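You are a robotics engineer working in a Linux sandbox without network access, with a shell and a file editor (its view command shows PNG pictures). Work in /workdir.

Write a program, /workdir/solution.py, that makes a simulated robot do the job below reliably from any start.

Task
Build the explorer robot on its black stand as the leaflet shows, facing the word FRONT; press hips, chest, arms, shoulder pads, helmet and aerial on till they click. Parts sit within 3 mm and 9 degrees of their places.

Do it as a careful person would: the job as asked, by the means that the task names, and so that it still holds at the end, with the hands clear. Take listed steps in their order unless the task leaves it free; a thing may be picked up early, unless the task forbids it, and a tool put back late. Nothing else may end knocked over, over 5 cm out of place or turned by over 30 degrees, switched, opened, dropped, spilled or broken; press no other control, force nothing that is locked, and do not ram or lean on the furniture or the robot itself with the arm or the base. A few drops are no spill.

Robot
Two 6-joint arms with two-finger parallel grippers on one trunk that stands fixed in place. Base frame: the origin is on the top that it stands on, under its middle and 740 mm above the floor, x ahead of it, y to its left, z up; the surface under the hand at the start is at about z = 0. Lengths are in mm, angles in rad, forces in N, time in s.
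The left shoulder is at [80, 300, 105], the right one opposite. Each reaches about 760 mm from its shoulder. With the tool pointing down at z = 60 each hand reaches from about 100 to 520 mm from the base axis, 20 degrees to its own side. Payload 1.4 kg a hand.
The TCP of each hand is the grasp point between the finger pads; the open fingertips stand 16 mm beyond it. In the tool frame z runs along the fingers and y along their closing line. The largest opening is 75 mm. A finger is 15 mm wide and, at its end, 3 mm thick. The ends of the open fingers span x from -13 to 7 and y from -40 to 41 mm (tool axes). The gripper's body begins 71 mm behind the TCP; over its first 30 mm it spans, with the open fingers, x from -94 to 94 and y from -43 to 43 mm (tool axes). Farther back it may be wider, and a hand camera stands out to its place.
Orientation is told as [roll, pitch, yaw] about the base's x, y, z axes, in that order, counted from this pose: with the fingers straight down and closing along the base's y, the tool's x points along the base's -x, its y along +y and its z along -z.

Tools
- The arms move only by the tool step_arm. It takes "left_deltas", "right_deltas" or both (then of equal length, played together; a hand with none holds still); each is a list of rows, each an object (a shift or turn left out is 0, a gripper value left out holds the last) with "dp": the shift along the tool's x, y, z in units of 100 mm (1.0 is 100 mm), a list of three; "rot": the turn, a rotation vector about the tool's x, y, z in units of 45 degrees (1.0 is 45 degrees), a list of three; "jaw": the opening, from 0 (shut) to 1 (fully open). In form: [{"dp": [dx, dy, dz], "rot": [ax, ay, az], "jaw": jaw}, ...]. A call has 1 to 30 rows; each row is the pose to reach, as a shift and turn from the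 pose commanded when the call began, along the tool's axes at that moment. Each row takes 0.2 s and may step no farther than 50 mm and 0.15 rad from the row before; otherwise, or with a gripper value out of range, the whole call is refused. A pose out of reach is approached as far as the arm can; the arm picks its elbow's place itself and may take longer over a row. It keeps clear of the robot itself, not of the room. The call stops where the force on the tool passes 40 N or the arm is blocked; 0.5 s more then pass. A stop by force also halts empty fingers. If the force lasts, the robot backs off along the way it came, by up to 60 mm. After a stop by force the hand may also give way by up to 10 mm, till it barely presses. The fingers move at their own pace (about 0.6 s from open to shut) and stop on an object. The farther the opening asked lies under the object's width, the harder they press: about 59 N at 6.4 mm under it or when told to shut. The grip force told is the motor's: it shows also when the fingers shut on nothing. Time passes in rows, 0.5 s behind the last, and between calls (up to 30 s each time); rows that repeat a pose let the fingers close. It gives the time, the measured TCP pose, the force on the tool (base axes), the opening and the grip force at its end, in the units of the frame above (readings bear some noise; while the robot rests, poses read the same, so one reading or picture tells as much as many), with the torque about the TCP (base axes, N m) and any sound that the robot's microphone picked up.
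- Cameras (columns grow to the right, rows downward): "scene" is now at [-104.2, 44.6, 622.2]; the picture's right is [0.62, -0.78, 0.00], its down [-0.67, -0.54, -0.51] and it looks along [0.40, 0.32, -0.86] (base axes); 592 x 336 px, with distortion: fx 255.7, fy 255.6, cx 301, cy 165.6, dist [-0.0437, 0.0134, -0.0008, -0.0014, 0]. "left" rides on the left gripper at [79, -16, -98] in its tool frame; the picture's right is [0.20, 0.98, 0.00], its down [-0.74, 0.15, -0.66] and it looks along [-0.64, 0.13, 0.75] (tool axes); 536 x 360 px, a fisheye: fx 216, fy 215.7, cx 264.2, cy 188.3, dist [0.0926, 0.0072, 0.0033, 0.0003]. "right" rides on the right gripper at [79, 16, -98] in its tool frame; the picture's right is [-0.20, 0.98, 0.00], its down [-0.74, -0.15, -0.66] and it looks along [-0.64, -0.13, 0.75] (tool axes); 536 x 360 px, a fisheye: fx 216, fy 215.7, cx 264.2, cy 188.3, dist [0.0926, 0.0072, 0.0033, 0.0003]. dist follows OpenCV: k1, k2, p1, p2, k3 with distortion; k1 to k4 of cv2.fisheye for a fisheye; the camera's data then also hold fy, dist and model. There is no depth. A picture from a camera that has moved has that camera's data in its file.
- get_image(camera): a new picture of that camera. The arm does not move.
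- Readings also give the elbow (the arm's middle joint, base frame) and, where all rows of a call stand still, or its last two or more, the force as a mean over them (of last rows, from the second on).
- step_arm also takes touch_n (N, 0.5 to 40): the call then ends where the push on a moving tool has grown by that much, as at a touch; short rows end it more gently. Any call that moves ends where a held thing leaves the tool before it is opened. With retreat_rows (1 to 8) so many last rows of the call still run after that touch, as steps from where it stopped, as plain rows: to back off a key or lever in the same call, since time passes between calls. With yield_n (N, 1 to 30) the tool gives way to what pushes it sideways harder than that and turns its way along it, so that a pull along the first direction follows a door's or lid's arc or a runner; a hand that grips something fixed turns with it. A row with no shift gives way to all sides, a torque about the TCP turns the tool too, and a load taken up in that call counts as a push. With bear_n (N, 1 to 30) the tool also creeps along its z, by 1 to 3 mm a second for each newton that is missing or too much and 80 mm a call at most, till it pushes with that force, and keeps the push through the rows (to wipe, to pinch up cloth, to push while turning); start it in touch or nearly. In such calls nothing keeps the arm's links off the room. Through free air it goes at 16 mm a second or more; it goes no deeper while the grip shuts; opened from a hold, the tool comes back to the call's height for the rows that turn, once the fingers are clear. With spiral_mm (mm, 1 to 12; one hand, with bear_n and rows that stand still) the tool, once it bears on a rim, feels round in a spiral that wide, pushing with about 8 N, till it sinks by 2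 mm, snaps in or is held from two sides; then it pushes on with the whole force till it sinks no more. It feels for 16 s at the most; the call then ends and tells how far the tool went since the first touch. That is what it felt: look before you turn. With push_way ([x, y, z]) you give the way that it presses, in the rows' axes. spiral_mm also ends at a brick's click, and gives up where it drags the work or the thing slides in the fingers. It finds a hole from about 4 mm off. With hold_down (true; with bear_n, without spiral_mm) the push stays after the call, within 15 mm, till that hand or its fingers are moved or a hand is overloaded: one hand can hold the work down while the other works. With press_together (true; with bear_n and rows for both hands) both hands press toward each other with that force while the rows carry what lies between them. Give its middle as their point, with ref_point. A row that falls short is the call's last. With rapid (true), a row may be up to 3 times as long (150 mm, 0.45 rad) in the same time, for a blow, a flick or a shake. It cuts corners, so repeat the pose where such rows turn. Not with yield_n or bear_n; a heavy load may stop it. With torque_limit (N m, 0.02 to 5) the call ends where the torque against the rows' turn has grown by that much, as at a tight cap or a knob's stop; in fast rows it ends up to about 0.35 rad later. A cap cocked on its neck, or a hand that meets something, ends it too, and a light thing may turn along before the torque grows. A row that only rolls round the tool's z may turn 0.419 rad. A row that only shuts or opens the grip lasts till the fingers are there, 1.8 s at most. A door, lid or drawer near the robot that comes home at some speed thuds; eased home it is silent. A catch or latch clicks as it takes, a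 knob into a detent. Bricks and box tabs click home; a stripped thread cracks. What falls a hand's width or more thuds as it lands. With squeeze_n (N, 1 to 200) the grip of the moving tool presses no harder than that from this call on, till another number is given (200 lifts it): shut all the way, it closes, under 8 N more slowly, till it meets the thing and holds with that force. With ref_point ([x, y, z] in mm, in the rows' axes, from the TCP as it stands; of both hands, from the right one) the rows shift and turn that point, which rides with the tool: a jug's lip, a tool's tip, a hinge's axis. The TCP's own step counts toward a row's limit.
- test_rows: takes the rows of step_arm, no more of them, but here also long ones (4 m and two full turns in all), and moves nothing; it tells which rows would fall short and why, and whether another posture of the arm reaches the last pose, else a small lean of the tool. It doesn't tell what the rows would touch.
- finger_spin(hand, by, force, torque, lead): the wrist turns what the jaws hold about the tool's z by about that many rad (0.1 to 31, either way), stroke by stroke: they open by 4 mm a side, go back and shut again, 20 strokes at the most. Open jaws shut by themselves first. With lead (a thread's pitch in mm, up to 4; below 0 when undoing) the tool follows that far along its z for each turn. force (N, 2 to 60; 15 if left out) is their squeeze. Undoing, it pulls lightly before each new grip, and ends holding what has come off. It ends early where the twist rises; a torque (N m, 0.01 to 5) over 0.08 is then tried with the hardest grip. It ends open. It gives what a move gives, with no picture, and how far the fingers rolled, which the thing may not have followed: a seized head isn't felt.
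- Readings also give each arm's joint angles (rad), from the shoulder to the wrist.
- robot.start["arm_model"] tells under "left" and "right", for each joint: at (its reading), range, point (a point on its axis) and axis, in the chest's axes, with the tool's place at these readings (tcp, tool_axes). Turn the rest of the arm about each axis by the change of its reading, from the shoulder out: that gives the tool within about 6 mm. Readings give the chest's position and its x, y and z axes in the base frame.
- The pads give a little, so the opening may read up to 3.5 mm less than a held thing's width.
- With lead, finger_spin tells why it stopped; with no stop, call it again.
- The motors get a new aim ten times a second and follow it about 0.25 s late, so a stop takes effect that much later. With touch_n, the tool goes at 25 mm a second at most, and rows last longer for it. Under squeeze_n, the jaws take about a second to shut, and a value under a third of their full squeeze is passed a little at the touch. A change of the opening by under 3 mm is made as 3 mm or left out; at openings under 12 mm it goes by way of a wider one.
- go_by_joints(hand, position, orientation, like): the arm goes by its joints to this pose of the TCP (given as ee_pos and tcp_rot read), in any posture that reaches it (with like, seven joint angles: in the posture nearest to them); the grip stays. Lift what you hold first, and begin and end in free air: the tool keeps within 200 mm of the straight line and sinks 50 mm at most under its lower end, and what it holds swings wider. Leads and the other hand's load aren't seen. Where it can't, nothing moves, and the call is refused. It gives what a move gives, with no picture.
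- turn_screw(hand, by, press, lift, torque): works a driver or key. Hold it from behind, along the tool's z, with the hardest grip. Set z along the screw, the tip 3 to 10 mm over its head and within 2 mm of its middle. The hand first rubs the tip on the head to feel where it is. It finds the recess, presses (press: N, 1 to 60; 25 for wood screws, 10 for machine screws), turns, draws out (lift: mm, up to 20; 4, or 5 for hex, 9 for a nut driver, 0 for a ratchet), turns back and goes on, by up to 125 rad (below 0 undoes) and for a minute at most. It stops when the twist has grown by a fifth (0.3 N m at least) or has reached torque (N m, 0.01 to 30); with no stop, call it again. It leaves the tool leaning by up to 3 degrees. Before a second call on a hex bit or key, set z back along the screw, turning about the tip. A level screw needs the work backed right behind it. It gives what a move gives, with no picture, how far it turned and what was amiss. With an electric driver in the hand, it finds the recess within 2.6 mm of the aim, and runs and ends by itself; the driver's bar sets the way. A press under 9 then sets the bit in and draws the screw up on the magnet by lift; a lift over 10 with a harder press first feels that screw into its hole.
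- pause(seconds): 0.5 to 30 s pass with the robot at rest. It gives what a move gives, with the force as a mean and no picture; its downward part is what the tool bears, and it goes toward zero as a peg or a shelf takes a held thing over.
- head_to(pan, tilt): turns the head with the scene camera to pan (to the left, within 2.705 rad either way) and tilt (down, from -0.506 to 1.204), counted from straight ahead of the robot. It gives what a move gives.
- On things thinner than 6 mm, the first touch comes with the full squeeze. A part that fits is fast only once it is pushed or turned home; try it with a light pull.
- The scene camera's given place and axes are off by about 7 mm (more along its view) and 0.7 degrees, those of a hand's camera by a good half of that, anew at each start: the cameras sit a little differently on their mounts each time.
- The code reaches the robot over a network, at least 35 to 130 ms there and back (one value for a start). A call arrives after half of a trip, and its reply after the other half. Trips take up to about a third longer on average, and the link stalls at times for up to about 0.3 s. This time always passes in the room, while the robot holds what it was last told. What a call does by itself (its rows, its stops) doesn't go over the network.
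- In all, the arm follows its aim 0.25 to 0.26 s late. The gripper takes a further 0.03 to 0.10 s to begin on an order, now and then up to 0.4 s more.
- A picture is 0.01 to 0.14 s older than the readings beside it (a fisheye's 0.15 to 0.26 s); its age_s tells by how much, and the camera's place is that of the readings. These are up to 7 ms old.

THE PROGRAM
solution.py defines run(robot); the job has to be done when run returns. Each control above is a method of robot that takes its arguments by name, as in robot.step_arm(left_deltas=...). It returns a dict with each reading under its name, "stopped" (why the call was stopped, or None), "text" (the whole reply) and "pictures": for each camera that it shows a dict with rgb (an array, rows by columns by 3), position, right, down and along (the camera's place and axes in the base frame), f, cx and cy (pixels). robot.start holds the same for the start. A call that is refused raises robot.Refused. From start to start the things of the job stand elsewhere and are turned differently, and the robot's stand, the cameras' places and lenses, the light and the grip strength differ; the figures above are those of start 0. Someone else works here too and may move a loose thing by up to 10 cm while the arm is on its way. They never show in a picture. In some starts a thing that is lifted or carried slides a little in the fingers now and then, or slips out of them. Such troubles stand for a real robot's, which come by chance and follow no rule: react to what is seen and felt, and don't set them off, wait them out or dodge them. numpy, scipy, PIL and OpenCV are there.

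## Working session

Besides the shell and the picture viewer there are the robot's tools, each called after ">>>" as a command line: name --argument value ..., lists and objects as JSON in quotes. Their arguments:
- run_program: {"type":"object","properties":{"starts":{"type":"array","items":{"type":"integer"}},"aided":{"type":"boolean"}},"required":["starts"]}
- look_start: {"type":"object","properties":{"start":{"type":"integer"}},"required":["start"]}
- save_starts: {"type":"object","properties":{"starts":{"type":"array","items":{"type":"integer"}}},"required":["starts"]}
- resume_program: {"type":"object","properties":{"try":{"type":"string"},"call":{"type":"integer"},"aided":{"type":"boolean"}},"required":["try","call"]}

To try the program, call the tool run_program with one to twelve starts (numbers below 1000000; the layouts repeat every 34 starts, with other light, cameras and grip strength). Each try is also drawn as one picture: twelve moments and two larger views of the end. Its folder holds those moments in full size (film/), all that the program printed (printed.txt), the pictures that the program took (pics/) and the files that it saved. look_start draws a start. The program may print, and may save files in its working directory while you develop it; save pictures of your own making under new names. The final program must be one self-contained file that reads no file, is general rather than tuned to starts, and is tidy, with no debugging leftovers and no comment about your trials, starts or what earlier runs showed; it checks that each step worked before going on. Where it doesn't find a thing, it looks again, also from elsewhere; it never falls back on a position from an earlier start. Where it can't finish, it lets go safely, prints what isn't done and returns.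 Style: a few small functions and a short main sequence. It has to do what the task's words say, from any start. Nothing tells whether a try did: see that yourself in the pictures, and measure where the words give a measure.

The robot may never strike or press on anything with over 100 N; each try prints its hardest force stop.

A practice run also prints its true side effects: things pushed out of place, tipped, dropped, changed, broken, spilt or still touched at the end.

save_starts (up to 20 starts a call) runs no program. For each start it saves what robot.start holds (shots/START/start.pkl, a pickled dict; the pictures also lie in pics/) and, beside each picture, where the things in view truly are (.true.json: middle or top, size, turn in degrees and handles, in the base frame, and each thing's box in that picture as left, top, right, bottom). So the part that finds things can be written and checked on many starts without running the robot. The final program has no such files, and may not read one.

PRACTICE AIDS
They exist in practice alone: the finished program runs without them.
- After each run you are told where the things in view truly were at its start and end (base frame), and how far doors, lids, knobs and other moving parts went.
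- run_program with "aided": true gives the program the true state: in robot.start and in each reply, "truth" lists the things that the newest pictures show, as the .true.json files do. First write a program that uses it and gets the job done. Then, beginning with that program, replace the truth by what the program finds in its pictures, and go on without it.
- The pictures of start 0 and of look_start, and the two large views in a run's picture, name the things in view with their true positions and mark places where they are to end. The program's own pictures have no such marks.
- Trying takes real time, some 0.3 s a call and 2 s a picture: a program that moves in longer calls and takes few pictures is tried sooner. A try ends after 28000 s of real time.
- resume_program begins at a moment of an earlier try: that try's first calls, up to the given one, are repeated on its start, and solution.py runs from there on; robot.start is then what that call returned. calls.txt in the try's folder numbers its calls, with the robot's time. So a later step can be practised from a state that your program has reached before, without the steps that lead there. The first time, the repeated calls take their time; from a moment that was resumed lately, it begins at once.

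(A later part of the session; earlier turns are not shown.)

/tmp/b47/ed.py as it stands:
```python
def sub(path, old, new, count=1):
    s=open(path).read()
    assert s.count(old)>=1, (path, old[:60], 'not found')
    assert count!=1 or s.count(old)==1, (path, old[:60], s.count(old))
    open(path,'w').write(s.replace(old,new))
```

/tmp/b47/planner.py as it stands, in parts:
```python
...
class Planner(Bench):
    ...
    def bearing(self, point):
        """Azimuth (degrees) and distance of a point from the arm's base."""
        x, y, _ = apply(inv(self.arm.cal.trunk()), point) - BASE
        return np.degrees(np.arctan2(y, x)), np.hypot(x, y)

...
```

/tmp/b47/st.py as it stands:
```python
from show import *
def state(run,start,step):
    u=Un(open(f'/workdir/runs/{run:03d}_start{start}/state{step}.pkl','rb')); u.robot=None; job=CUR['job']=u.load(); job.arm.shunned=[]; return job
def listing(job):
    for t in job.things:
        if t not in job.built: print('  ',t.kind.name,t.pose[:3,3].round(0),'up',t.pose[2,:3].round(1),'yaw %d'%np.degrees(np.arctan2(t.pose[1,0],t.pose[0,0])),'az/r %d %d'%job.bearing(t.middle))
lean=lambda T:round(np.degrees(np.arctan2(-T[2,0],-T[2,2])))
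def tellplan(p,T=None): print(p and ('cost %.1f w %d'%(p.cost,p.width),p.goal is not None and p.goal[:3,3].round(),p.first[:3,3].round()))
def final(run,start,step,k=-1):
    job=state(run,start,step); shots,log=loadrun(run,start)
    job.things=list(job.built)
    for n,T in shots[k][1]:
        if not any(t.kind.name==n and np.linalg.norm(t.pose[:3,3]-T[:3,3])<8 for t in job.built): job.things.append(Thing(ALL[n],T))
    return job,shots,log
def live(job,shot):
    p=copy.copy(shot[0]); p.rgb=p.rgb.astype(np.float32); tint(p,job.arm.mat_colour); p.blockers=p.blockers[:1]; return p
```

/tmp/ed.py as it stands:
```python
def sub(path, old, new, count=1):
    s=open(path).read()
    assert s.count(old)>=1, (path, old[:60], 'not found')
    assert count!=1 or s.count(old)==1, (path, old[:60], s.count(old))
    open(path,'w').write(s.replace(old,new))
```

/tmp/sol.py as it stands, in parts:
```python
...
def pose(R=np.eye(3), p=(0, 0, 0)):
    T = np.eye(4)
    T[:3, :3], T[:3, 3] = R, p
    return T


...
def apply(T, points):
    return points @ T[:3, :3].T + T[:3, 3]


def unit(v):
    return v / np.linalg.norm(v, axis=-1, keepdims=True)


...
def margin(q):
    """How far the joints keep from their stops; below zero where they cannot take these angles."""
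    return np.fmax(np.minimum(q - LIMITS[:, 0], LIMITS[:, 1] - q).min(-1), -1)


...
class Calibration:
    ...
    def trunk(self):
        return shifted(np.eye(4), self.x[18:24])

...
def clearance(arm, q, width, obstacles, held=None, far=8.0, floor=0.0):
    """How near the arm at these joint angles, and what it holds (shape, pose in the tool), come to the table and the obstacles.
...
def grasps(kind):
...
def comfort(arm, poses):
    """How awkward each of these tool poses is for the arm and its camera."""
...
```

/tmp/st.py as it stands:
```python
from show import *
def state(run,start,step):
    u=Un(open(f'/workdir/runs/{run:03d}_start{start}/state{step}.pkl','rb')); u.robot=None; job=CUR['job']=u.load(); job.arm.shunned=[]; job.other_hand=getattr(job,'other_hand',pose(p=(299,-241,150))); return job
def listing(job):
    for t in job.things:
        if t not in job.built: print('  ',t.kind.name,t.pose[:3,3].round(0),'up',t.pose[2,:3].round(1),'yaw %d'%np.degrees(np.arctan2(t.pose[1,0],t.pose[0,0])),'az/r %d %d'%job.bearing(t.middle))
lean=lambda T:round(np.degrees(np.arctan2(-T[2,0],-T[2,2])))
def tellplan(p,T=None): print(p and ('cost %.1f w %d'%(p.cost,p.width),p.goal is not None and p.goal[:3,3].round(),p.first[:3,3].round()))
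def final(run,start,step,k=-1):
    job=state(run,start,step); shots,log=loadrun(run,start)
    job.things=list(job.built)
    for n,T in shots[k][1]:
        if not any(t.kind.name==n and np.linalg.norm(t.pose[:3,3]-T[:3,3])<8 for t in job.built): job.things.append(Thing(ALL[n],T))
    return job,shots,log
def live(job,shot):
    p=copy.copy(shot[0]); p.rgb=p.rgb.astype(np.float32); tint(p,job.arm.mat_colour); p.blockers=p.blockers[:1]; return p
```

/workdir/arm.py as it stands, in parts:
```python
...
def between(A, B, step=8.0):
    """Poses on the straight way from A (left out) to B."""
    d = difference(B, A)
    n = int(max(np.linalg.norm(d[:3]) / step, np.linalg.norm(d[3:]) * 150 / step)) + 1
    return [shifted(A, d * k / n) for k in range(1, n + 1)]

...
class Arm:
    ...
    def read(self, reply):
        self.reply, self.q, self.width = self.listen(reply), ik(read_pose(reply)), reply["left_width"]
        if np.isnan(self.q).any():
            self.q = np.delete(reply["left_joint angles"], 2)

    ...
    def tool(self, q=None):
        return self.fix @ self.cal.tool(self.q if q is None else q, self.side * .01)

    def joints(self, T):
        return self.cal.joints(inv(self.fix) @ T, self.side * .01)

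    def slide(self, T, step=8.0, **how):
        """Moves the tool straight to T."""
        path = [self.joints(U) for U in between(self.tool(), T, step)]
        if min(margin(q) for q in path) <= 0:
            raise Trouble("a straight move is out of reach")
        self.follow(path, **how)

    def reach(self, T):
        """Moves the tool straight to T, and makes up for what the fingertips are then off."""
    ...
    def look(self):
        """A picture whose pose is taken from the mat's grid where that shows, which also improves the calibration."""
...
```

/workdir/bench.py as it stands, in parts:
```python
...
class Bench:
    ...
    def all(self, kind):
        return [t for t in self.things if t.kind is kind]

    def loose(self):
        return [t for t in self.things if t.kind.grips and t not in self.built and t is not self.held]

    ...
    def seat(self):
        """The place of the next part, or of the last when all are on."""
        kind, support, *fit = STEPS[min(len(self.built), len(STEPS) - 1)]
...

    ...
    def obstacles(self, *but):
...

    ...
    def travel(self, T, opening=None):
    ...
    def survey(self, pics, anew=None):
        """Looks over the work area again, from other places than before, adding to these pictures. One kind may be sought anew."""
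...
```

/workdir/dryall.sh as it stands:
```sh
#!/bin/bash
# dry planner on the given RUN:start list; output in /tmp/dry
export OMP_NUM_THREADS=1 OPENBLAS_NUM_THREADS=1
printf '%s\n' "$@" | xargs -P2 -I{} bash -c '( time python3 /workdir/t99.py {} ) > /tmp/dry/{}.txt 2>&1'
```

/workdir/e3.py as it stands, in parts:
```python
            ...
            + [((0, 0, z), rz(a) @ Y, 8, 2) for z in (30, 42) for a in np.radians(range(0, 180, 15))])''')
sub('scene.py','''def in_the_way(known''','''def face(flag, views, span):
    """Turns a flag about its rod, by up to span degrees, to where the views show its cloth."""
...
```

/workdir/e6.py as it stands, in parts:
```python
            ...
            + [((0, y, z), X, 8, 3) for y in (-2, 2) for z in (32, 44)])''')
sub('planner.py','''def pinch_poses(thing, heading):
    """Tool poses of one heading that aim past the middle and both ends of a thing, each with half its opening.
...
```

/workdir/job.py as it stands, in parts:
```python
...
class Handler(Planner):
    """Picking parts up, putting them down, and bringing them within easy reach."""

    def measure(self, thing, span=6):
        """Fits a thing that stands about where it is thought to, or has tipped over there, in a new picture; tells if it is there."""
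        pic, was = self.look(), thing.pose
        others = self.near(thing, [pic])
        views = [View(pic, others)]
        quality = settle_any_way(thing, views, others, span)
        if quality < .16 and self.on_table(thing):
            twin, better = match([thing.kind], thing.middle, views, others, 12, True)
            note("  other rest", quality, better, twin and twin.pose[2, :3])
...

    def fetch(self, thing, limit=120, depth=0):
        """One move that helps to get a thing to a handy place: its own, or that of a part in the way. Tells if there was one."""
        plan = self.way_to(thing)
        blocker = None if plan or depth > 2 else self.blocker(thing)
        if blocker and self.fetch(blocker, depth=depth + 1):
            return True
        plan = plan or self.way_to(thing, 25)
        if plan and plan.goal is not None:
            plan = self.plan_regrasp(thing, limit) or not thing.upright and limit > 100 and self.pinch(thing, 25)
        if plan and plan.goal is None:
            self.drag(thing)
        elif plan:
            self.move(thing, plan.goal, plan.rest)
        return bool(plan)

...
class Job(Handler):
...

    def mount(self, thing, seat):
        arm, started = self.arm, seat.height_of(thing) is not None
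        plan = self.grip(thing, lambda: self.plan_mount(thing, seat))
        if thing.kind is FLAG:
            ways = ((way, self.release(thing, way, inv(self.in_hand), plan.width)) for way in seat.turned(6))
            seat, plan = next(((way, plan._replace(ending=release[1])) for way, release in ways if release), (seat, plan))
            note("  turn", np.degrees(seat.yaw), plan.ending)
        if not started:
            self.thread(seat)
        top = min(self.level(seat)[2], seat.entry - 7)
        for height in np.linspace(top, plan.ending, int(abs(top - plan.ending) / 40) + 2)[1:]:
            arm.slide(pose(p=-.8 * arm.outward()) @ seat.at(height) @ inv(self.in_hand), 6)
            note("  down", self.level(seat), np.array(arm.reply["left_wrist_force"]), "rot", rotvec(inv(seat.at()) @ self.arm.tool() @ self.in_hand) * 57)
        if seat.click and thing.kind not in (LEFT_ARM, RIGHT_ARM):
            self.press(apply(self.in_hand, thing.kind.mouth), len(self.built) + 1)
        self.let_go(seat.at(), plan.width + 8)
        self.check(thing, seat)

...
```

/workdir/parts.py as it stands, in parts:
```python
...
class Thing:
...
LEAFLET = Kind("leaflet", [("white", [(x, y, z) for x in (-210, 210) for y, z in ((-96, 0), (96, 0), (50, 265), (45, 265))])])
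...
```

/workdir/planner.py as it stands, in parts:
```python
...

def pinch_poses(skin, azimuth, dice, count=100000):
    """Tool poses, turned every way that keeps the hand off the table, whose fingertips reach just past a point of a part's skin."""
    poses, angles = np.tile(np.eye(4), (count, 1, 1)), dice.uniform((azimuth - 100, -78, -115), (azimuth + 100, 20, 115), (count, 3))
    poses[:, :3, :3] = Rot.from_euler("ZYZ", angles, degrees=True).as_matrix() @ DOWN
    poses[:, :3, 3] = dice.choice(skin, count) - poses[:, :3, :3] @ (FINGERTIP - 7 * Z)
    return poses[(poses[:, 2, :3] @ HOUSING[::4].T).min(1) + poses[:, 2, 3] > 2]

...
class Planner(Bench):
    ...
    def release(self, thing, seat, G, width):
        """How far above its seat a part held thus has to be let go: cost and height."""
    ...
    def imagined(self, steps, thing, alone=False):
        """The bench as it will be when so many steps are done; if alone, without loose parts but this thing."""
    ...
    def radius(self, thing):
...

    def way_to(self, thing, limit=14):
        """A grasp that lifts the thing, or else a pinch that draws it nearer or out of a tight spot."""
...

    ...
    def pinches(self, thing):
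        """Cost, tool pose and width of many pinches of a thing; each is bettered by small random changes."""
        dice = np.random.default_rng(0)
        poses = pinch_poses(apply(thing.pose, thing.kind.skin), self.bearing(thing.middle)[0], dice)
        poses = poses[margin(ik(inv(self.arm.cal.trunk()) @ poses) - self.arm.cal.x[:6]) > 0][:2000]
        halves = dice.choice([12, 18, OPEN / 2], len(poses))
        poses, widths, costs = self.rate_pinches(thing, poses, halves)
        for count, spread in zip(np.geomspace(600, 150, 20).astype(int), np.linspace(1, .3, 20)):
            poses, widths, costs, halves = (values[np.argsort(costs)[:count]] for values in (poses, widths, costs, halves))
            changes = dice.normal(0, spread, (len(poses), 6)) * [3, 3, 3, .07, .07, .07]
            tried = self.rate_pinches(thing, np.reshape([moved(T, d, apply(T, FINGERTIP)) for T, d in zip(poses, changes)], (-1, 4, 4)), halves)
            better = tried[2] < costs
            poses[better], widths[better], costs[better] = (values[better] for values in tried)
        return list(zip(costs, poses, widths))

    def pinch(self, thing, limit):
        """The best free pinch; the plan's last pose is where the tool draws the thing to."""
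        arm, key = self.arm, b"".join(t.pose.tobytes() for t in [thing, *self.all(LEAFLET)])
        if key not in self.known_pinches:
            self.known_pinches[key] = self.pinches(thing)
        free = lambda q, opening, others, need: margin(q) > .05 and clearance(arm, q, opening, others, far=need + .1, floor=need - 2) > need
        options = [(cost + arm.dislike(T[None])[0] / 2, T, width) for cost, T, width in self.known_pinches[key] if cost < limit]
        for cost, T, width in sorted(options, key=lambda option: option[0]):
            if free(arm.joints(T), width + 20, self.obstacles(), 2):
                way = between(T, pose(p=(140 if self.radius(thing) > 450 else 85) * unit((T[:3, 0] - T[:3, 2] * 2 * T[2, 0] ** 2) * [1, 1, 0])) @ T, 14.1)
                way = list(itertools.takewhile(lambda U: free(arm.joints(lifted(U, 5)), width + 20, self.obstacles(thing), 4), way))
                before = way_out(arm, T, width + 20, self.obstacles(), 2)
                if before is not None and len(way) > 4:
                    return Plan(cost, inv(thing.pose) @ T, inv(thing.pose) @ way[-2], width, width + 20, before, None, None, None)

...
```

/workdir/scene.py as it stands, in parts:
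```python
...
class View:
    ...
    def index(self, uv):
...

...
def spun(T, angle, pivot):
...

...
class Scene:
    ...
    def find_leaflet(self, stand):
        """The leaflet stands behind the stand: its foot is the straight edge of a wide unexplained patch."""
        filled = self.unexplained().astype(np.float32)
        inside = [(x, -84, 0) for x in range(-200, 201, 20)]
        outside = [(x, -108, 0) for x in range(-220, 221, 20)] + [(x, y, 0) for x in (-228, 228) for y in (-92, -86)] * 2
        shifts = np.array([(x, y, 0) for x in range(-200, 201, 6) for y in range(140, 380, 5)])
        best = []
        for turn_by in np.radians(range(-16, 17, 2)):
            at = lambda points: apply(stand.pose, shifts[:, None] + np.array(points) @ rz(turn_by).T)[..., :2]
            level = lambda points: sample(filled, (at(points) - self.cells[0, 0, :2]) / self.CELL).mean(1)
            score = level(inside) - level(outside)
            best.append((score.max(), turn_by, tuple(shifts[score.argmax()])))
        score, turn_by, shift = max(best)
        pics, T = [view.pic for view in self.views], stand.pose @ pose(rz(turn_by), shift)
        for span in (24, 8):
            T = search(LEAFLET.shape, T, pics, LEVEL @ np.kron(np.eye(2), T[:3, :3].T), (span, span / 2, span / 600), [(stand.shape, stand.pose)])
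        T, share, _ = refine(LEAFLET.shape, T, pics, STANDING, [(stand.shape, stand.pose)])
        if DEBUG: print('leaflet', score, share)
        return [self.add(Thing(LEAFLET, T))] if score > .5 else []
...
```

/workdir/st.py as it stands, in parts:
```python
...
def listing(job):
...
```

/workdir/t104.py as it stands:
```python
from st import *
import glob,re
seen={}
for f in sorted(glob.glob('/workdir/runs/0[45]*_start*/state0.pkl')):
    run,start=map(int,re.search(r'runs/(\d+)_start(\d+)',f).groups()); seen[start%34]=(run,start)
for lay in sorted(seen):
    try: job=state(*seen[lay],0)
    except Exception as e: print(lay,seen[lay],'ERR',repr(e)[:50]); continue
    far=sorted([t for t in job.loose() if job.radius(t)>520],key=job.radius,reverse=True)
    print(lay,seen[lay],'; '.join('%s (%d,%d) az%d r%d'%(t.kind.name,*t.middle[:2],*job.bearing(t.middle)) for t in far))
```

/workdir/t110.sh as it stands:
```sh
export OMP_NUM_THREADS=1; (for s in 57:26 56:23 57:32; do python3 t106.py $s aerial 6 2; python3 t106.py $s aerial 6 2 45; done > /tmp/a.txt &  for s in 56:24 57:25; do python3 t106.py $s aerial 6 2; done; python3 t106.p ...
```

```bash
cd /workdir && python3 - <<'E'
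from ed import sub
sub('planner.py','''def pinch_poses(skin, azimuth, dice, count=100000):''','''def pinch_poses(skin, azimuth, radius, dice, count=100000):''')
sub('planner.py','''    poses, angles = np.tile(np.eye(4), (count, 1, 1)), dice.uniform((azimuth - 100, -78, -115), (azimuth + 100, 20, 115), (count, 3))
''','''    slant, steepest = np.interp(radius, (500, 750), (100, 40)), np.interp(radius, (500, 750), (20, -45))
    poses, angles = np.tile(np.eye(4), (count, 1, 1)), dice.uniform((azimuth - slant, -78, -115), (azimuth + slant, steepest, 115), (count, 3))
''')
sub('planner.py','self.bearing(thing.middle)[0], dice)','*self.bearing(thing.middle), dice)')
sub('planner.py','np.geomspace(600, 150, 20).astype(int), np.linspace(1, .3, 20)','np.geomspace(600, 150, 30).astype(int), np.linspace(1, .2, 30)')
E
bash t110.sh
```

```text
56:24 az 4 r 764 150 pinches 2.3 s
11.0 w 5 q [-0.1   1.37  0.5   0.24  1.65  1.82] tip [20.  7. 21.] tilt -0.84 floor 5.2 [('aerial', 7.0), ('chest', -14.4)] True
11.0 w 5 q [-0.06  1.34  0.56  0.22  1.8   1.91] tip [19.  6. 22.] tilt -0.84 floor 4.3 [('aerial', 7.4), ('chest', -15.7)] True
57:25 az 1 r 766 150 pinches 2.0 s
12.1 w 5 q [-0.03  1.38  0.5   0.25  1.72  1.89] tip [21.  5. 21.] tilt -0.84 floor 4.2 [('aerial', 5.9), ('chest', -18.5)] True
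12.2 w 5 q [-0.03  1.36  0.56  0.17  1.71  1.85] tip [20.  6. 22.] tilt -0.86 floor 3.9 [('aerial', 6.7), ('chest', -18.4)] True
56:22 az -3 r 650 150 pinches 1.9 s
8.6 w 42 q [-0.03  0.9   1.07  0.35  1.54  1.08] tip [-5. -1. 32.] tilt -0.65 floor 8.2 [('leaflet', 9.9), ('chest', 6.8)] True
9.3 w 45 q [-0.05  0.92  1.05  0.34  1.46  0.96] tip [-6. -1. 30.] tilt -0.65 floor 5.9 [('chest', 7.2)] True
9.5 w 49 q [-0.07  0.97  0.97  0.55  1.31  1.69] tip [13.  1. 33.] tilt -0.56 floor 10.3 [('chest', 5.3)] True
52:9 az 11 r 743 64 pinches 1.9 s
17.9 w 30 q [-0.18  1.31  0.54  0.12  1.92  0.84] tip [-6. -6. 25.] tilt -0.57 floor 4.1 [('helmet', 6.3), ('chest', 5.5)] True
18.5 w 29 q [-0.26  1.23  0.76 -0.11  1.62  0.87] tip [-6. -7. 28.] tilt -0.70 floor 5.2 [('helmet', 4.2), ('chest', -10.6)] True
18.8 w 27 q [-0.21  1.31  0.49  0.2   1.79  0.91] tip [-4. -8. 27.] tilt -0.63 floor 7.0 [('helmet', 6.2), ('chest', 4.3)] True
51:0 az 16 r 724 80 pinches 2.0 s
15.0 w 26 q [-0.35  1.22  0.66  0.1   1.51  0.5 ] tip [-5. -7. 27.] tilt -0.51 floor 7.9 [('helmet', 5.8), ('chest', -8.1)] True
15.2 w 26 q [-0.36  1.22  0.7   0.03  1.43  0.49] tip [-5. -6. 27.] tilt -0.54 floor 4.3 [('helmet', 5.5), ('chest', -6.8)] True
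51:0 az -27 r 280 150 pinches 2.3 s
0.2 w 26 q [ 0.5   0.25  1.88  0.98  1.57 -0.33] tip [ 0. -8. 24.] tilt -0.01 floor 20.0 [('shin', 8.3)] True
0.3 w 25 q [ 0.5   0.21  1.91  0.93  1.57 -0.34] tip [-0. -2. 26.] tilt 0.00 floor 20.0 [('shin', 8.9)] True
57:26 az 1 r 716 150 pinches 2.0 s
16.8 w 8 q [-0.13  1.22  0.73  0.21  0.78 -1.73] tip [22.  6. 19.] tilt 0.86 floor 3.2 [('leaflet', 3.8), ('aerial', 5.9), ('helmet', 6.8)] True
17.3 w 8 q [-0.12  1.23  0.66  0.35  0.85 -1.87] tip [23.  5. 20.] tilt 0.85 floor 5.0 [('leaflet', 4.4), ('aerial', 5.5)] True
57:26 az 1 r 716 150 pinches 2.1 s
5.4 w 5 q [-0.11  1.23  0.68  0.28  1.34  1.77] tip [23.  9. 19.] tilt -0.74 floor 6.6 [('leaflet', 9.6), ('aerial', 7.5), ('chest', 6.4)] True
5.7 w 5 q [-0.14  1.3   0.63 -0.01  1.37  0.78] tip [-24.  11.  18.] tilt -0.70 floor 3.9 [('leaflet', 8.7), ('aerial', 7.1)] True
56:23 az 1 r 748 150 pinches 1.9 s
21.1 w 8 q [-0.12  1.36  0.57  0.05  0.77 -1.7 ] tip [23.  5. 21.] tilt 0.91 floor 3.8 [('leaflet', 3.7), ('aerial', 6.1), ('chest', 4.6)] True
21.1 w 6 q [-0.12  1.33  0.58  0.12  0.8  -1.73] tip [25.  2. 24.] tilt 0.89 floor 8.2 [('leaflet', 7.0), ('aerial', 6.1)] True
56:23 az 1 r 748 150 pinches 2.0 s
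10.9 w 5 q [-0.07  1.3   0.6   0.2   1.48  1.79] tip [21.  5. 21.] tilt -0.79 floor 3.6 [('leaflet', 6.0), ('aerial', 6.4)] True
11.3 w 6 q [-0.07  1.34  0.52  0.23  1.46  1.77] tip [21.  7. 20.] tilt -0.79 floor 2.1 [('leaflet', 4.7), ('aerial', 7.5)] True
57:32 az 0 r 759 150 pinches 1.9 s
20.1 w 7 q [-0.09  1.38  0.56  0.19  0.8  -1.67] tip [20.  6. 21.] tilt 0.93 floor 4.8 [('leaflet', 6.1), ('aerial', 5.8), ('chest', -10.9)] True
20.6 w 8 q [-0.08  1.34  0.66  0.12  0.83 -1.73] tip [20.  5. 21.] tilt 0.94 floor 5.1 [('leaflet', 5.7), ('aerial', 5.4), ('chest', -11.9)] True
57:32 az 0 r 759 150 pinches 2.1 s
9.3 w 5 q [-0.04  1.32  0.6   0.31  1.52  1.87] tip [17.  4. 21.] tilt -0.82 floor 5.1 [('leaflet', 5.8), ('aerial', 7.8), ('chest', -17.1)] True
9.4 w 5 q [-0.05  1.35  0.54  0.33  1.45  1.84] tip [18.  5. 21.] tilt -0.82 floor 3.9 [('aerial', 7.9), ('chest', -16.9)] True
```

```bash
cd /workdir && python3 - <<'E'
from ed import sub
sub('planner.py','''                way = between(T, pose(p=(140 if self.radius(thing) > 450 else 85) * unit((T[:3, 0] - T[:3, 2] * 2 * T[2, 0] ** 2) * [1, 1, 0])) @ T, 14.1)
''','''                back = unit((T[:3, 0] * T[2, 2] ** 4 - T[:3, 2] + (BASE - thing.middle) / 600 * far) * [1, 1, 0])
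                way = between(T, pose(p=(140 if far else 85) * back) @ T, 14.1)
''')
sub('planner.py','''        arm, key = self.arm, b"".join(t.pose.tobytes() for t in [thing, *self.all(LEAFLET)])
''','''        arm, far, key = self.arm, self.radius(thing) > 450, b"".join(t.pose.tobytes() for t in [thing, *self.all(LEAFLET)])
''')
s=open('planner.py').read()
s+='''
    def plan_nudge(self, thing):
        """If only the leaflet keeps the hand from a thing: the tool poses that slide its end back by 4 cm, and where it then stands."""
        arm, alone = self.arm, self.imagined(len(self.built), thing, True)
        for leaflet in self.all(LEAFLET):
            if leaflet.shape.gap(leaflet.pose, thing.middle) > 150 or alone.way_to(thing):
                return None
            side = np.sign(apply(inv(leaflet.pose), thing.middle)[0])
            goal = spun(leaflet.pose, side * .14, apply(leaflet.pose, -side * 90 * X))
            alone.things[alone.things.index(leaflet)] = Thing(LEAFLET, goal)
            for x, z, slant, lean in itertools.product((190, 160, 130), (25, 50, 80), (-15, -30, 0), (40, 25, 10)) if alone.way_to(thing) else ():
                spot = np.array([side * x, .53 * z - 96, z])
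                R = tool(self.bearing(apply(goal, spot))[0] + slant, lean)
                before = lambda board, gap: pose(R, apply(board, spot - gap * Y) - R @ FINGERTIP)
                if all(margin(q := arm.joints(before(board, 20))) > .1 and clearance(arm, q, 1, self.obstacles(leaflet) + [(leaflet.shape, board)]) > 6
                       for board in (leaflet.pose, goal)):
                    return before(leaflet.pose, 20), before(goal, 0), goal
'''
open('planner.py','w').write(s)
sub('job.py','''    def fetch(self, thing, limit=120, depth=0):
        """One move that helps to get a thing to a handy place: its own, or that of a part in the way. Tells if there was one."""
        plan = self.way_to(thing)
''','''    def nudge(self, start, end, goal):
        """Slides the leaflet's end back with the shut fingers. It is done only once, so that the leaflet stays near its place."""
        self.travel(start, 0)
        self.look()
        self.nudged, self.all(LEAFLET)[0].pose = True, goal
        self.arm.slide(end, 5)
        self.arm.slide(start)
        self.survey([], LEAFLET)

    def fetch(self, thing, limit=120, depth=0):
        """One move that helps to get a thing to a handy place: its own, or that of a thing in the way. Tells if there was one."""
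        plan = self.way_to(thing)
        push = not (plan or self.nudged) and self.plan_nudge(thing)
        if push:
            self.nudge(*push)
            return True
''')
sub('job.py','''    """Picking parts up, putting them down, and bringing them within easy reach."""
''','''    """Picking parts up, putting them down, and bringing them within easy reach."""
    nudged = False
''')
sub('scene.py','np.radians(range(-16, 17, 2))','np.radians(range(-24, 25, 2))')
sub('t10.py','    def mount(s','''    def nudge(s,start,end,goal):
        print('  ',len(s.built),'nudge',apply(inv(s.all(LEAFLET)[0].pose)@start,FINGERTIP).round(),'lean',lean(start)); s.nudged=True; s.all(LEAFLET)[0].pose=goal
    def mount(s''')
E
cat > dshow.sh <<'E'
for s in "$@"; do echo "== $s"; grep -E "^ +([0-9]+ |FAIL)|real|Error|line " /tmp/dry/$s.txt | cut -c1-120 | sed 's/  */ /g; s/up \[0. 0. 1.\] //'; done
E
L="56:22 56:23 56:24 57:25 57:26 57:32"; time ./dryall.sh $L; bash dshow.sh $L
```

```text
== 56:22
 5 drag thigh r 544 cost 0.9 tilt -0.01 w 30 tip z 10
 6 drag chest r 651 cost 8.6 tilt -0.65 w 42 tip z 32
 6 move chest [346. 409.] cost 8.0 w 9.6 lean 28 28
 6 drag helmet r 715 cost 14.6 tilt -0.23 w 30 tip z 17
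 6 move helmet [263. 490.] cost 1.1 w 32 lean 36 36
 6 move aerial [338. 316.] cost 7.2 w 16 lean 44 44
 10 move left arm [453. 567.] cost 1.1 w 35 lean 28 28
 12 shoulder pad cost 10.9 w 28 lean 40 at [ 2. -0. 18.] rel 0 yaw 45
 17 move aerial [288. 459.] cost 3.1 w 16 lean 12 12
 17 aerial cost 9.7 w 16 lean 48 at [ 6. -0. 20.] rel 0 yaw 45
real	0m37.175s
== 56:23
 1 boot cost 8.1 w 28 lean 12 at [ 0. -2. 18.] rel 52 yaw -49
 6 nudge [-160. -103. 25.] lean 40
 8 move chest [371. 507.] cost 0.9 w 38 lean 36 36
 8 drag aerial r 748 cost 9.7 tilt 0.76 w 5 tip z 20
 8 drag aerial r 625 cost 1.4 tilt 0.00 w 47 tip z 11
 8 move aerial [353. 354.] cost 1.6 w 16 lean 28 28
 9 move right arm [413. 558.] cost 0.1 w 18 lean 40 40
 9 drag helmet r 688 cost 5.4 tilt 0.13 w 38 tip z 14
 9 move helmet [297. 495.] cost 0.1 w 32 lean 32 32
 10 move left arm [457. 609.] cost 1.0 w 35 lean 28 28
 12 shoulder pad cost 8.3 w 28 lean 40 at [ 5. -0. 18.] rel 0 yaw 41
 17 move aerial [318. 463.] cost 1.5 w 16 lean 28 28
 17 aerial cost 9.7 w 16 lean 44 at [ 2. -0. 17.] rel 0 yaw 41
real	0m38.801s
== 56:24
 1 move boot [312. 200.] cost 5.5 w 28 lean 0 0
 6 drag helmet r 639 cost 2.7 tilt 0.11 w 33 tip z 12
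 6 move helmet [322. 354.] cost -0.1 w 32 lean 28 28
 6 move chest [442. 445.] cost 2.4 w 38 lean 44 44
 6 drag aerial r 764 cost 12.4 tilt 0.83 w 5 tip z 21
 6 drag aerial r 639 cost 2.1 tilt -0.30 w 5 tip z 14
 6 move aerial [318. 152.] cost 1.6 w 16 lean 32 32
 9 move right arm [422. 465.] cost 1.4 w 18 lean 48 48
 10 move left arm [448. 486.] cost 1.4 w 35 lean 28 28
 12 move shoulder pad [392. 473.] cost 18.5 w 20 lean -28 -28
 17 move aerial [266. 138.] cost 2.5 w 16 lean 16 16
 17 aerial cost 9.9 w 16 lean 48 at [ 6. -0. 20.] rel 0 yaw 43
real	0m46.890s
== 57:25
 6 drag helmet r 693 cost 9.6 tilt -0.20 w 38 tip z 13
 6 move helmet [308. 536.] cost 0.5 w 32 lean 32 32
 6 move right arm [355. 379.] cost 1.1 w 18 lean 44 44
 6 drag chest r 648 cost 7.7 tilt -0.56 w 49 tip z 33
 6 move chest [416. 569.] cost 5.4 w 38 lean 36 36
 6 drag aerial r 766 cost 13.1 tilt 0.86 w 5 tip z 21
 6 drag aerial r 711 cost 3.2 tilt 0.63 w 4 tip z 19
 6 move aerial [330. 151.] cost 13.1 w 47.8 lean 40 40
 10 move left arm [480. 504.] cost 1.1 w 35 lean 28 28
 12 move shoulder pad [382. 414.] cost 3.7 w 28 lean 28 28
 17 move aerial [316. 390.] cost 2.5 w 16 lean 16 16
 17 aerial cost 9.9 w 16 lean 48 at [ 6. -0. 20.] rel 0 yaw 45
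real	0m34.750s
== 57:26
 6 nudge [-190. -103. 25.] lean 40
 9 move helmet [321. 531.] cost 7.9 w 32 lean 48 48
 9 drag aerial r 716 cost 5.5 tilt 0.70 w 5 tip z 19
 9 move aerial [462. 434.] cost 13.2 w 47.8 lean 40 40
 10 move left arm [354. 384.] cost 1.5 w 35 lean 28 28
 12 move shoulder pad [297. 374.] cost 24.6 w 20 lean -32 -32
 17 aerial cost 12.9 w 47.8 lean 40 at [-0. -2. 27.] rel 0 yaw -44
real	0m48.069s
== 57:32
 1 move boot [288. 439.] cost 4.7 w 28 lean 8 8
 6 nudge [-190. -103. 25.] lean 40
 8 move chest [341. 484.] cost 5.0 w 38 lean 48 48
 8 drag aerial r 760 cost 9.9 tilt 0.80 w 5 tip z 20
 8 drag aerial r 691 cost 2.9 tilt -0.63 w 4 tip z 18
 8 move aerial [342. 375.] cost 7.6 w 16 lean 44 44
 9 move right arm [431. 500.] cost 3.1 w 18 lean 52 52
 9 drag helmet r 691 cost 6.1 tilt -0.17 w 34 tip z 14
 9 move helmet [235. 499.] cost 1.5 w 32 lean 36 36
 10 move left arm [415. 559.] cost 3.7 w 18 lean 12 12
 12 shoulder pad cost 10.3 w 28 lean 48 at [ 6. -0. 17.] rel 0 yaw 48
 13 move backpack [402. 507.] cost 0.8 w 24 lean 32 32
 17 aerial cost 10.6 w 16 lean 52 at [ 6. -0. 19.] rel 0 yaw 48
real	0m36.328s
real	2m1.640s
user	3m57.675s
sys	0m2.182s
```

```bash
cd /workdir && sed -e 's/job.radius(t)>520/job.radius(t)<215/; s/,reverse=True//' t104.py > t111.py && python3 t111.py; python3 t108.py 57:30 "shoulder pad" 12 6; bash dshow.sh 57:30
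```

```text
0 (51, 0) shoulder pad (170,230) az-37 r127; left arm (89,138) az-82 r174; boot (256,280) az-7 r185; shoulder pad (228,171) az-39 r209
5 (40, 5) shoulder pad (137,246) az-31 r119; shoulder pad (207,184) az-34 r211
9 (52, 9) shoulder pad (145,246) az-28 r100; shoulder pad (208,200) az-32 r176; left arm (115,92) az-75 r207; shin (268,283) az-4 r212
10 (51, 10) shoulder pad (179,207) az-34 r155; shoulder pad (199,336) az15 r155; boot (216,238) az-19 r174; left arm (96,104) az-77 r194
11 (40, 11) shoulder pad (204,228) az-23 r162; shoulder pad (224,274) az-6 r170; boot (252,310) az4 r198
12 (52, 12) shoulder pad (179,258) az-15 r118; shoulder pad (244,300) az3 r180; left arm (137,87) az-70 r214
13 (52, 13) shoulder pad (119,198) az-60 r102; left arm (98,99) az-81 r191
14 (52, 14) shoulder pad (117,203) az-61 r107; shoulder pad (251,248) az-14 r191; left arm (118,100) az-74 r204
15 (53, 15) shoulder pad (181,248) az-22 r132; boot (218,309) az3 r160
16 (53, 16) shoulder pad (190,237) az-25 r152
17 (53, 17) boot (229,240) az-17 r183; left arm (112,118) az-71 r188
18 (53, 18) shoulder pad (148,209) az-39 r113; left arm (85,135) az-81 r144; boot (252,307) az6 r198
19 (57, 19) shoulder pad (157,258) az-19 r112; shoulder pad (232,268) az-8 r182; left arm (132,108) az-66 r204
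20 (56, 54) boot (170,378) az32 r127; left arm (140,204) az-53 r133; shoulder pad (224,279) az-10 r165; shoulder pad (240,215) az-27 r202
21 (54, 21) boot (238,284) az-4 r181; shoulder pad (208,161) az-41 r205
22 (56, 22) shoulder pad (183,238) az-27 r135; shoulder pad (220,211) az-29 r181; left arm (96,116) az-79 r187
23 (56, 23) shoulder pad (194,230) az-34 r148; boot (262,364) az16 r186
24 (56, 24) shoulder pad (115,218) az-52 r111; shoulder pad (204,349) az16 r160; boot (223,263) az-13 r179
25 (57, 25) shoulder pad (176,228) az-30 r138; shoulder pad (243,330) az9 r189
26 (57, 26) shoulder pad (115,214) az-61 r88; shoulder pad (217,339) az17 r153; boot (254,221) az-21 r195
27 (57, 27) shoulder pad (157,231) az-31 r125; boot (250,309) az2 r202
28 (57, 28) left arm (139,252) az-33 r94; boot (227,316) az5 r164; shoulder pad (225,238) az-21 r175
29 (57, 29) left arm (179,258) az-22 r130; shoulder pad (165,148) az-55 r194; shoulder pad (219,192) az-35 r198
30 (57, 30) shoulder pad (177,239) az-23 r154
31 (57, 31) shoulder pad (241,274) az-8 r167; boot (282,316) az5 r205
32 (57, 32) left arm (147,244) az-30 r122; boot (227,288) az-6 r187
33 (57, 33) shoulder pad (206,209) az-27 r163; shoulder pad (231,159) az-37 r209
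2.8 w 28 q [ 0.49 -0.55  2.64  0.92  1.82  0.76] at [ 1.  0. 18.] lean 20 floor 2.5 [('shoulder pad', 4.8)] True
2.8 w 28 q [ 0.49 -0.55  2.64  0.92  1.82  0.76] at [ 1. -0. 18.] lean 20 floor 2.5 [('shoulder pad', 4.8)] True
2.8 w 28 q [ 0.43 -0.49  2.61  0.94  1.76  0.71] at [ 1. -0. 18.] lean 16 floor 2.5 [('shoulder pad', 4.9)] True
2.8 w 28 q [ 0.43 -0.49  2.61  0.94  1.76  0.71] at [ 1.  0. 18.] lean 16 floor 2.5 [('shoulder pad', 4.9)] True
2.8 w 20 q [ 0.33 -0.52  2.63  0.95  1.29 -0.92] at [ 0. -1. 18.] lean 20 floor 2.5 [('shoulder pad', 4.9)] True
2.8 w 20 q [ 0.33 -0.52  2.63  0.95  1.29 -0.92] at [-0. -1. 18.] lean 20 floor 2.5 [('shoulder pad', 4.9)] True
== 57:30
 6 move helmet [283. 426.] cost 4.4 w 32 lean 40 40
 6 drag aerial r 700 cost 8.3 tilt -0.43 w 5 tip z 19
 6 move aerial [316. 560.] cost 7.0 w 16 lean 40 40
 9 move right arm [461. 423.] cost 1.2 w 18 lean 48 48
 10 move left arm [418. 415.] cost 1.4 w 35 lean 28 28
 10 left arm cost 9.3 w 18 lean 56 at [25. 0. 66.] rel 0 yaw 45
 FAIL 12 Trouble('the shoulder pad cannot be brought to its place')
 FAIL 13 Trouble('the backpack cannot be brought to its place')
 17 aerial cost 14.8 w 47.8 lean 44 at [-0. -2. 27.] rel 0 yaw -45
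real	0m33.968s
```

```bash
cd /workdir && cat > t112.py <<'E'
from st import *
import t10
from t10 import Dry
run,start=map(int,sys.argv[1].split(':')); step=int(sys.argv[2])
job=state(run,start,0); job.__class__=Dry; print(job.arm.reply['right_ee_pos'],job.arm.cal.x[:6],job.arm.cal.trunk().round(3))
job=job.imagined(step,None); seat=job.seat(); kind=seat.kind; arm=job.arm
names=[x.kind.name for x in job.things]+['hand','body']; n=0
holds=[(g,S@g.G) for g in grasps(kind) for S in kind.spins]
c=comfort(arm,np.array([seat.at(seat.entry)@G for g,G in holds]))+[g.drawback/2 for g,G in holds]
t=[t for t in job.loose() if t.kind is kind][0]
print(seat.at()[:3,3],(c<99).sum())
for k in np.argsort(c):
    g,G=holds[k]
    if c[k]==np.inf: break
    if not g.fits: continue
    T=seat.at()@G; q=arm.joints(T); w=min(g.width+8,75)
    gaps=[(n,float(round(clearance(arm,q,w,[o],far=12,floor=30),1))) for o,n in zip(job.obstacles(),names)]
    print('%.1f'%c[k],'w %.0f'%g.width,'q',q.round(2),'at',G[:3,3].round(0),'lean',lean(T),[g for g in gaps if g[1]<10],comfort(arm,np.array([seat.at(seat.entry+20)@G])),job.release(t,seat,G,g.width))
    n+=1
    if n>=int(sys.argv[3]): break
E
python3 t112.py 57:30 12 14; python3 t112.py 57:30 13 8;  python3 t112.py 57:31 12 4
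```

```text
[298.8, -240.8, 125.7] [ 0.003  0.004 -0.003 -0.12  -0.004  0.002] [[  1.      0.005  -0.007 -24.922]
 [ -0.005   1.      0.001   2.873]
 [  0.007  -0.001   1.     -0.042]
 [  0.      0.      0.      1.   ]]
[410.36  218.671 191.501] 240
1.1 w 20 q [ 0.11  0.12  1.43  1.2   1.2  -0.56] at [-0. -2. 18.] lean 36 [('chest', -0.4), ('left arm', 2.6)] [1.179] None
1.1 w 20 q [ 0.11  0.12  1.43  1.2   1.2  -0.56] at [ 0. -2. 18.] lean 36 [('chest', -0.4), ('left arm', 2.6)] [1.179] None
1.2 w 20 q [ 0.09  0.06  1.52  1.1   1.15 -0.56] at [ 0. -2. 18.] lean 40 [('chest', -0.4), ('left arm', 2.6)] [0.372] None
1.2 w 20 q [ 0.09  0.06  1.52  1.1   1.15 -0.56] at [-0. -2. 18.] lean 40 [('chest', -0.4), ('left arm', 2.6)] [0.372] None
1.3 w 20 q [ 0.11  0.11  1.44  1.2   1.2  -0.57] at [-0. -5. 18.] lean 36 [('chest', -0.4), ('left arm', 2.6)] [1.187] None
1.3 w 20 q [ 0.11  0.11  1.44  1.2   1.2  -0.57] at [ 0. -5. 18.] lean 36 [('chest', -0.4), ('left arm', 2.6)] [1.187] None
1.3 w 20 q [ 0.08  0.06  1.53  1.11  1.15 -0.56] at [ 0. -5. 18.] lean 40 [('chest', -0.4), ('left arm', 2.6)] [0.393] None
1.3 w 20 q [ 0.08  0.06  1.53  1.11  1.15 -0.56] at [-0. -5. 18.] lean 40 [('chest', -0.4), ('left arm', 2.6)] [0.393] None
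1.4 w 20 q [ 0.07  0.01  1.61  1.01  1.11 -0.55] at [ 0. -2. 17.] lean 44 [('chest', -0.4), ('left arm', 2.6)] [0.608] None
1.4 w 20 q [ 0.07  0.01  1.61  1.01  1.11 -0.55] at [-0. -2. 17.] lean 44 [('chest', -0.4), ('left arm', 2.6)] [0.608] None
1.6 w 20 q [ 0.06  0.    1.62  1.01  1.1  -0.56] at [ 0. -6. 17.] lean 44 [('chest', -0.4), ('left arm', 2.6)] [0.61] None
1.6 w 20 q [ 0.06  0.    1.62  1.01  1.1  -0.56] at [-0. -6. 17.] lean 44 [('chest', -0.4), ('left arm', 2.6)] [0.61] None
1.7 w 20 q [ 0.05 -0.04  1.69  0.91  1.06 -0.54] at [-0. -2. 17.] lean 48 [('chest', -0.4), ('left arm', 2.6)] [0.922] None
1.7 w 20 q [ 0.05 -0.04  1.69  0.91  1.06 -0.54] at [ 0. -2. 17.] lean 48 [('chest', -0.4), ('left arm', 2.6)] [0.922] None
[298.8, -240.8, 125.7] [ 0.003  0.004 -0.003 -0.12  -0.004  0.002] [[  1.      0.005  -0.007 -24.922]
 [ -0.005   1.      0.001   2.873]
 [  0.007  -0.001   1.     -0.042]
 [  0.      0.      0.      1.   ]]
[460.736 223.814 160.5  ] 338
0.4 w 59 q [ 0.08  0.3   1.34  1.12  1.19 -0.59] at [ 0. -2. 18.] lean 36 [('chest', 0.2), ('right arm', 1.7), ('left arm', 1.7), ('shoulder pad', -5.2), ('shoulder pad', -5.1)] [0.529] None
0.4 w 59 q [ 0.08  0.3   1.34  1.12  1.19 -0.59] at [-0. -2. 18.] lean 36 [('chest', 0.2), ('right arm', 1.7), ('left arm', 1.7), ('shoulder pad', -5.2), ('shoulder pad', -5.1)] [0.529] None
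0.5 w 59 q [ 0.06  0.24  1.44  1.02  1.14 -0.58] at [ 0. -2. 18.] lean 40 [('chest', -2.7), ('right arm', -0.1), ('left arm', -0.1), ('shoulder pad', -5.4), ('shoulder pad', -5.2)] [0.382] None
0.5 w 59 q [ 0.06  0.24  1.44  1.02  1.14 -0.58] at [-0. -2. 18.] lean 40 [('chest', -2.7), ('right arm', -0.1), ('left arm', -0.1), ('shoulder pad', -5.4), ('shoulder pad', -5.2)] [0.382] None
0.7 w 59 q [ 0.09  0.31  1.31  1.12  1.19 -0.58] at [ 0.  4. 18.] lean 36 [('chest', 4.9), ('right arm', 5.8), ('left arm', 5.8), ('shoulder pad', -3.8), ('shoulder pad', -3.8)] [0.575] None
0.7 w 59 q [ 0.09  0.31  1.31  1.12  1.19 -0.58] at [ 0.  4. 18.] lean 36 [('chest', 4.9), ('right arm', 5.8), ('left arm', 5.8), ('shoulder pad', -3.8), ('shoulder pad', -3.8)] [0.575] None
0.7 w 59 q [ 0.08  0.29  1.34  1.13  1.19 -0.59] at [ 0. -5. 20.] lean 36 [('chest', -0.7), ('right arm', 1.4), ('left arm', 1.4), ('shoulder pad', -5.2), ('shoulder pad', -5.1)] [0.629] None
0.7 w 59 q [ 0.08  0.29  1.34  1.13  1.19 -0.59] at [-0. -5. 20.] lean 36 [('chest', -0.7), ('right arm', 1.4), ('left arm', 1.4), ('shoulder pad', -5.2), ('shoulder pad', -5.1)] [0.629] None
[298.6, -240.8, 125.8] [ 0.002  0.003  0.023  0.011 -0.01   0.045] [[ 0.999  0.041 -0.019  5.372]
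 [-0.041  0.999  0.001  9.753]
 [ 0.019 -0.     1.    -0.765]
 [ 0.     0.     0.     1.   ]]
[409.154 209.32  191.501] 300
1.0 w 20 q [ 0.15  0.04  1.47  1.13  1.26 -0.6 ] at [ 0. -2. 18.] lean 32 [('chest', -0.5), ('left arm', 2.5)] [0.471] None
1.0 w 20 q [ 0.15  0.04  1.47  1.13  1.26 -0.6 ] at [-0. -2. 18.] lean 32 [('chest', -0.5), ('left arm', 2.5)] [0.471] None
1.1 w 20 q [ 0.13 -0.01  1.55  1.05  1.21 -0.6 ] at [ 0. -2. 18.] lean 36 [('chest', -0.5), ('left arm', 2.5)] [0.23] None
1.1 w 20 q [ 0.13 -0.01  1.55  1.05  1.21 -0.6 ] at [-0. -2. 18.] lean 36 [('chest', -0.5), ('left arm', 2.5)] [0.23] None
```

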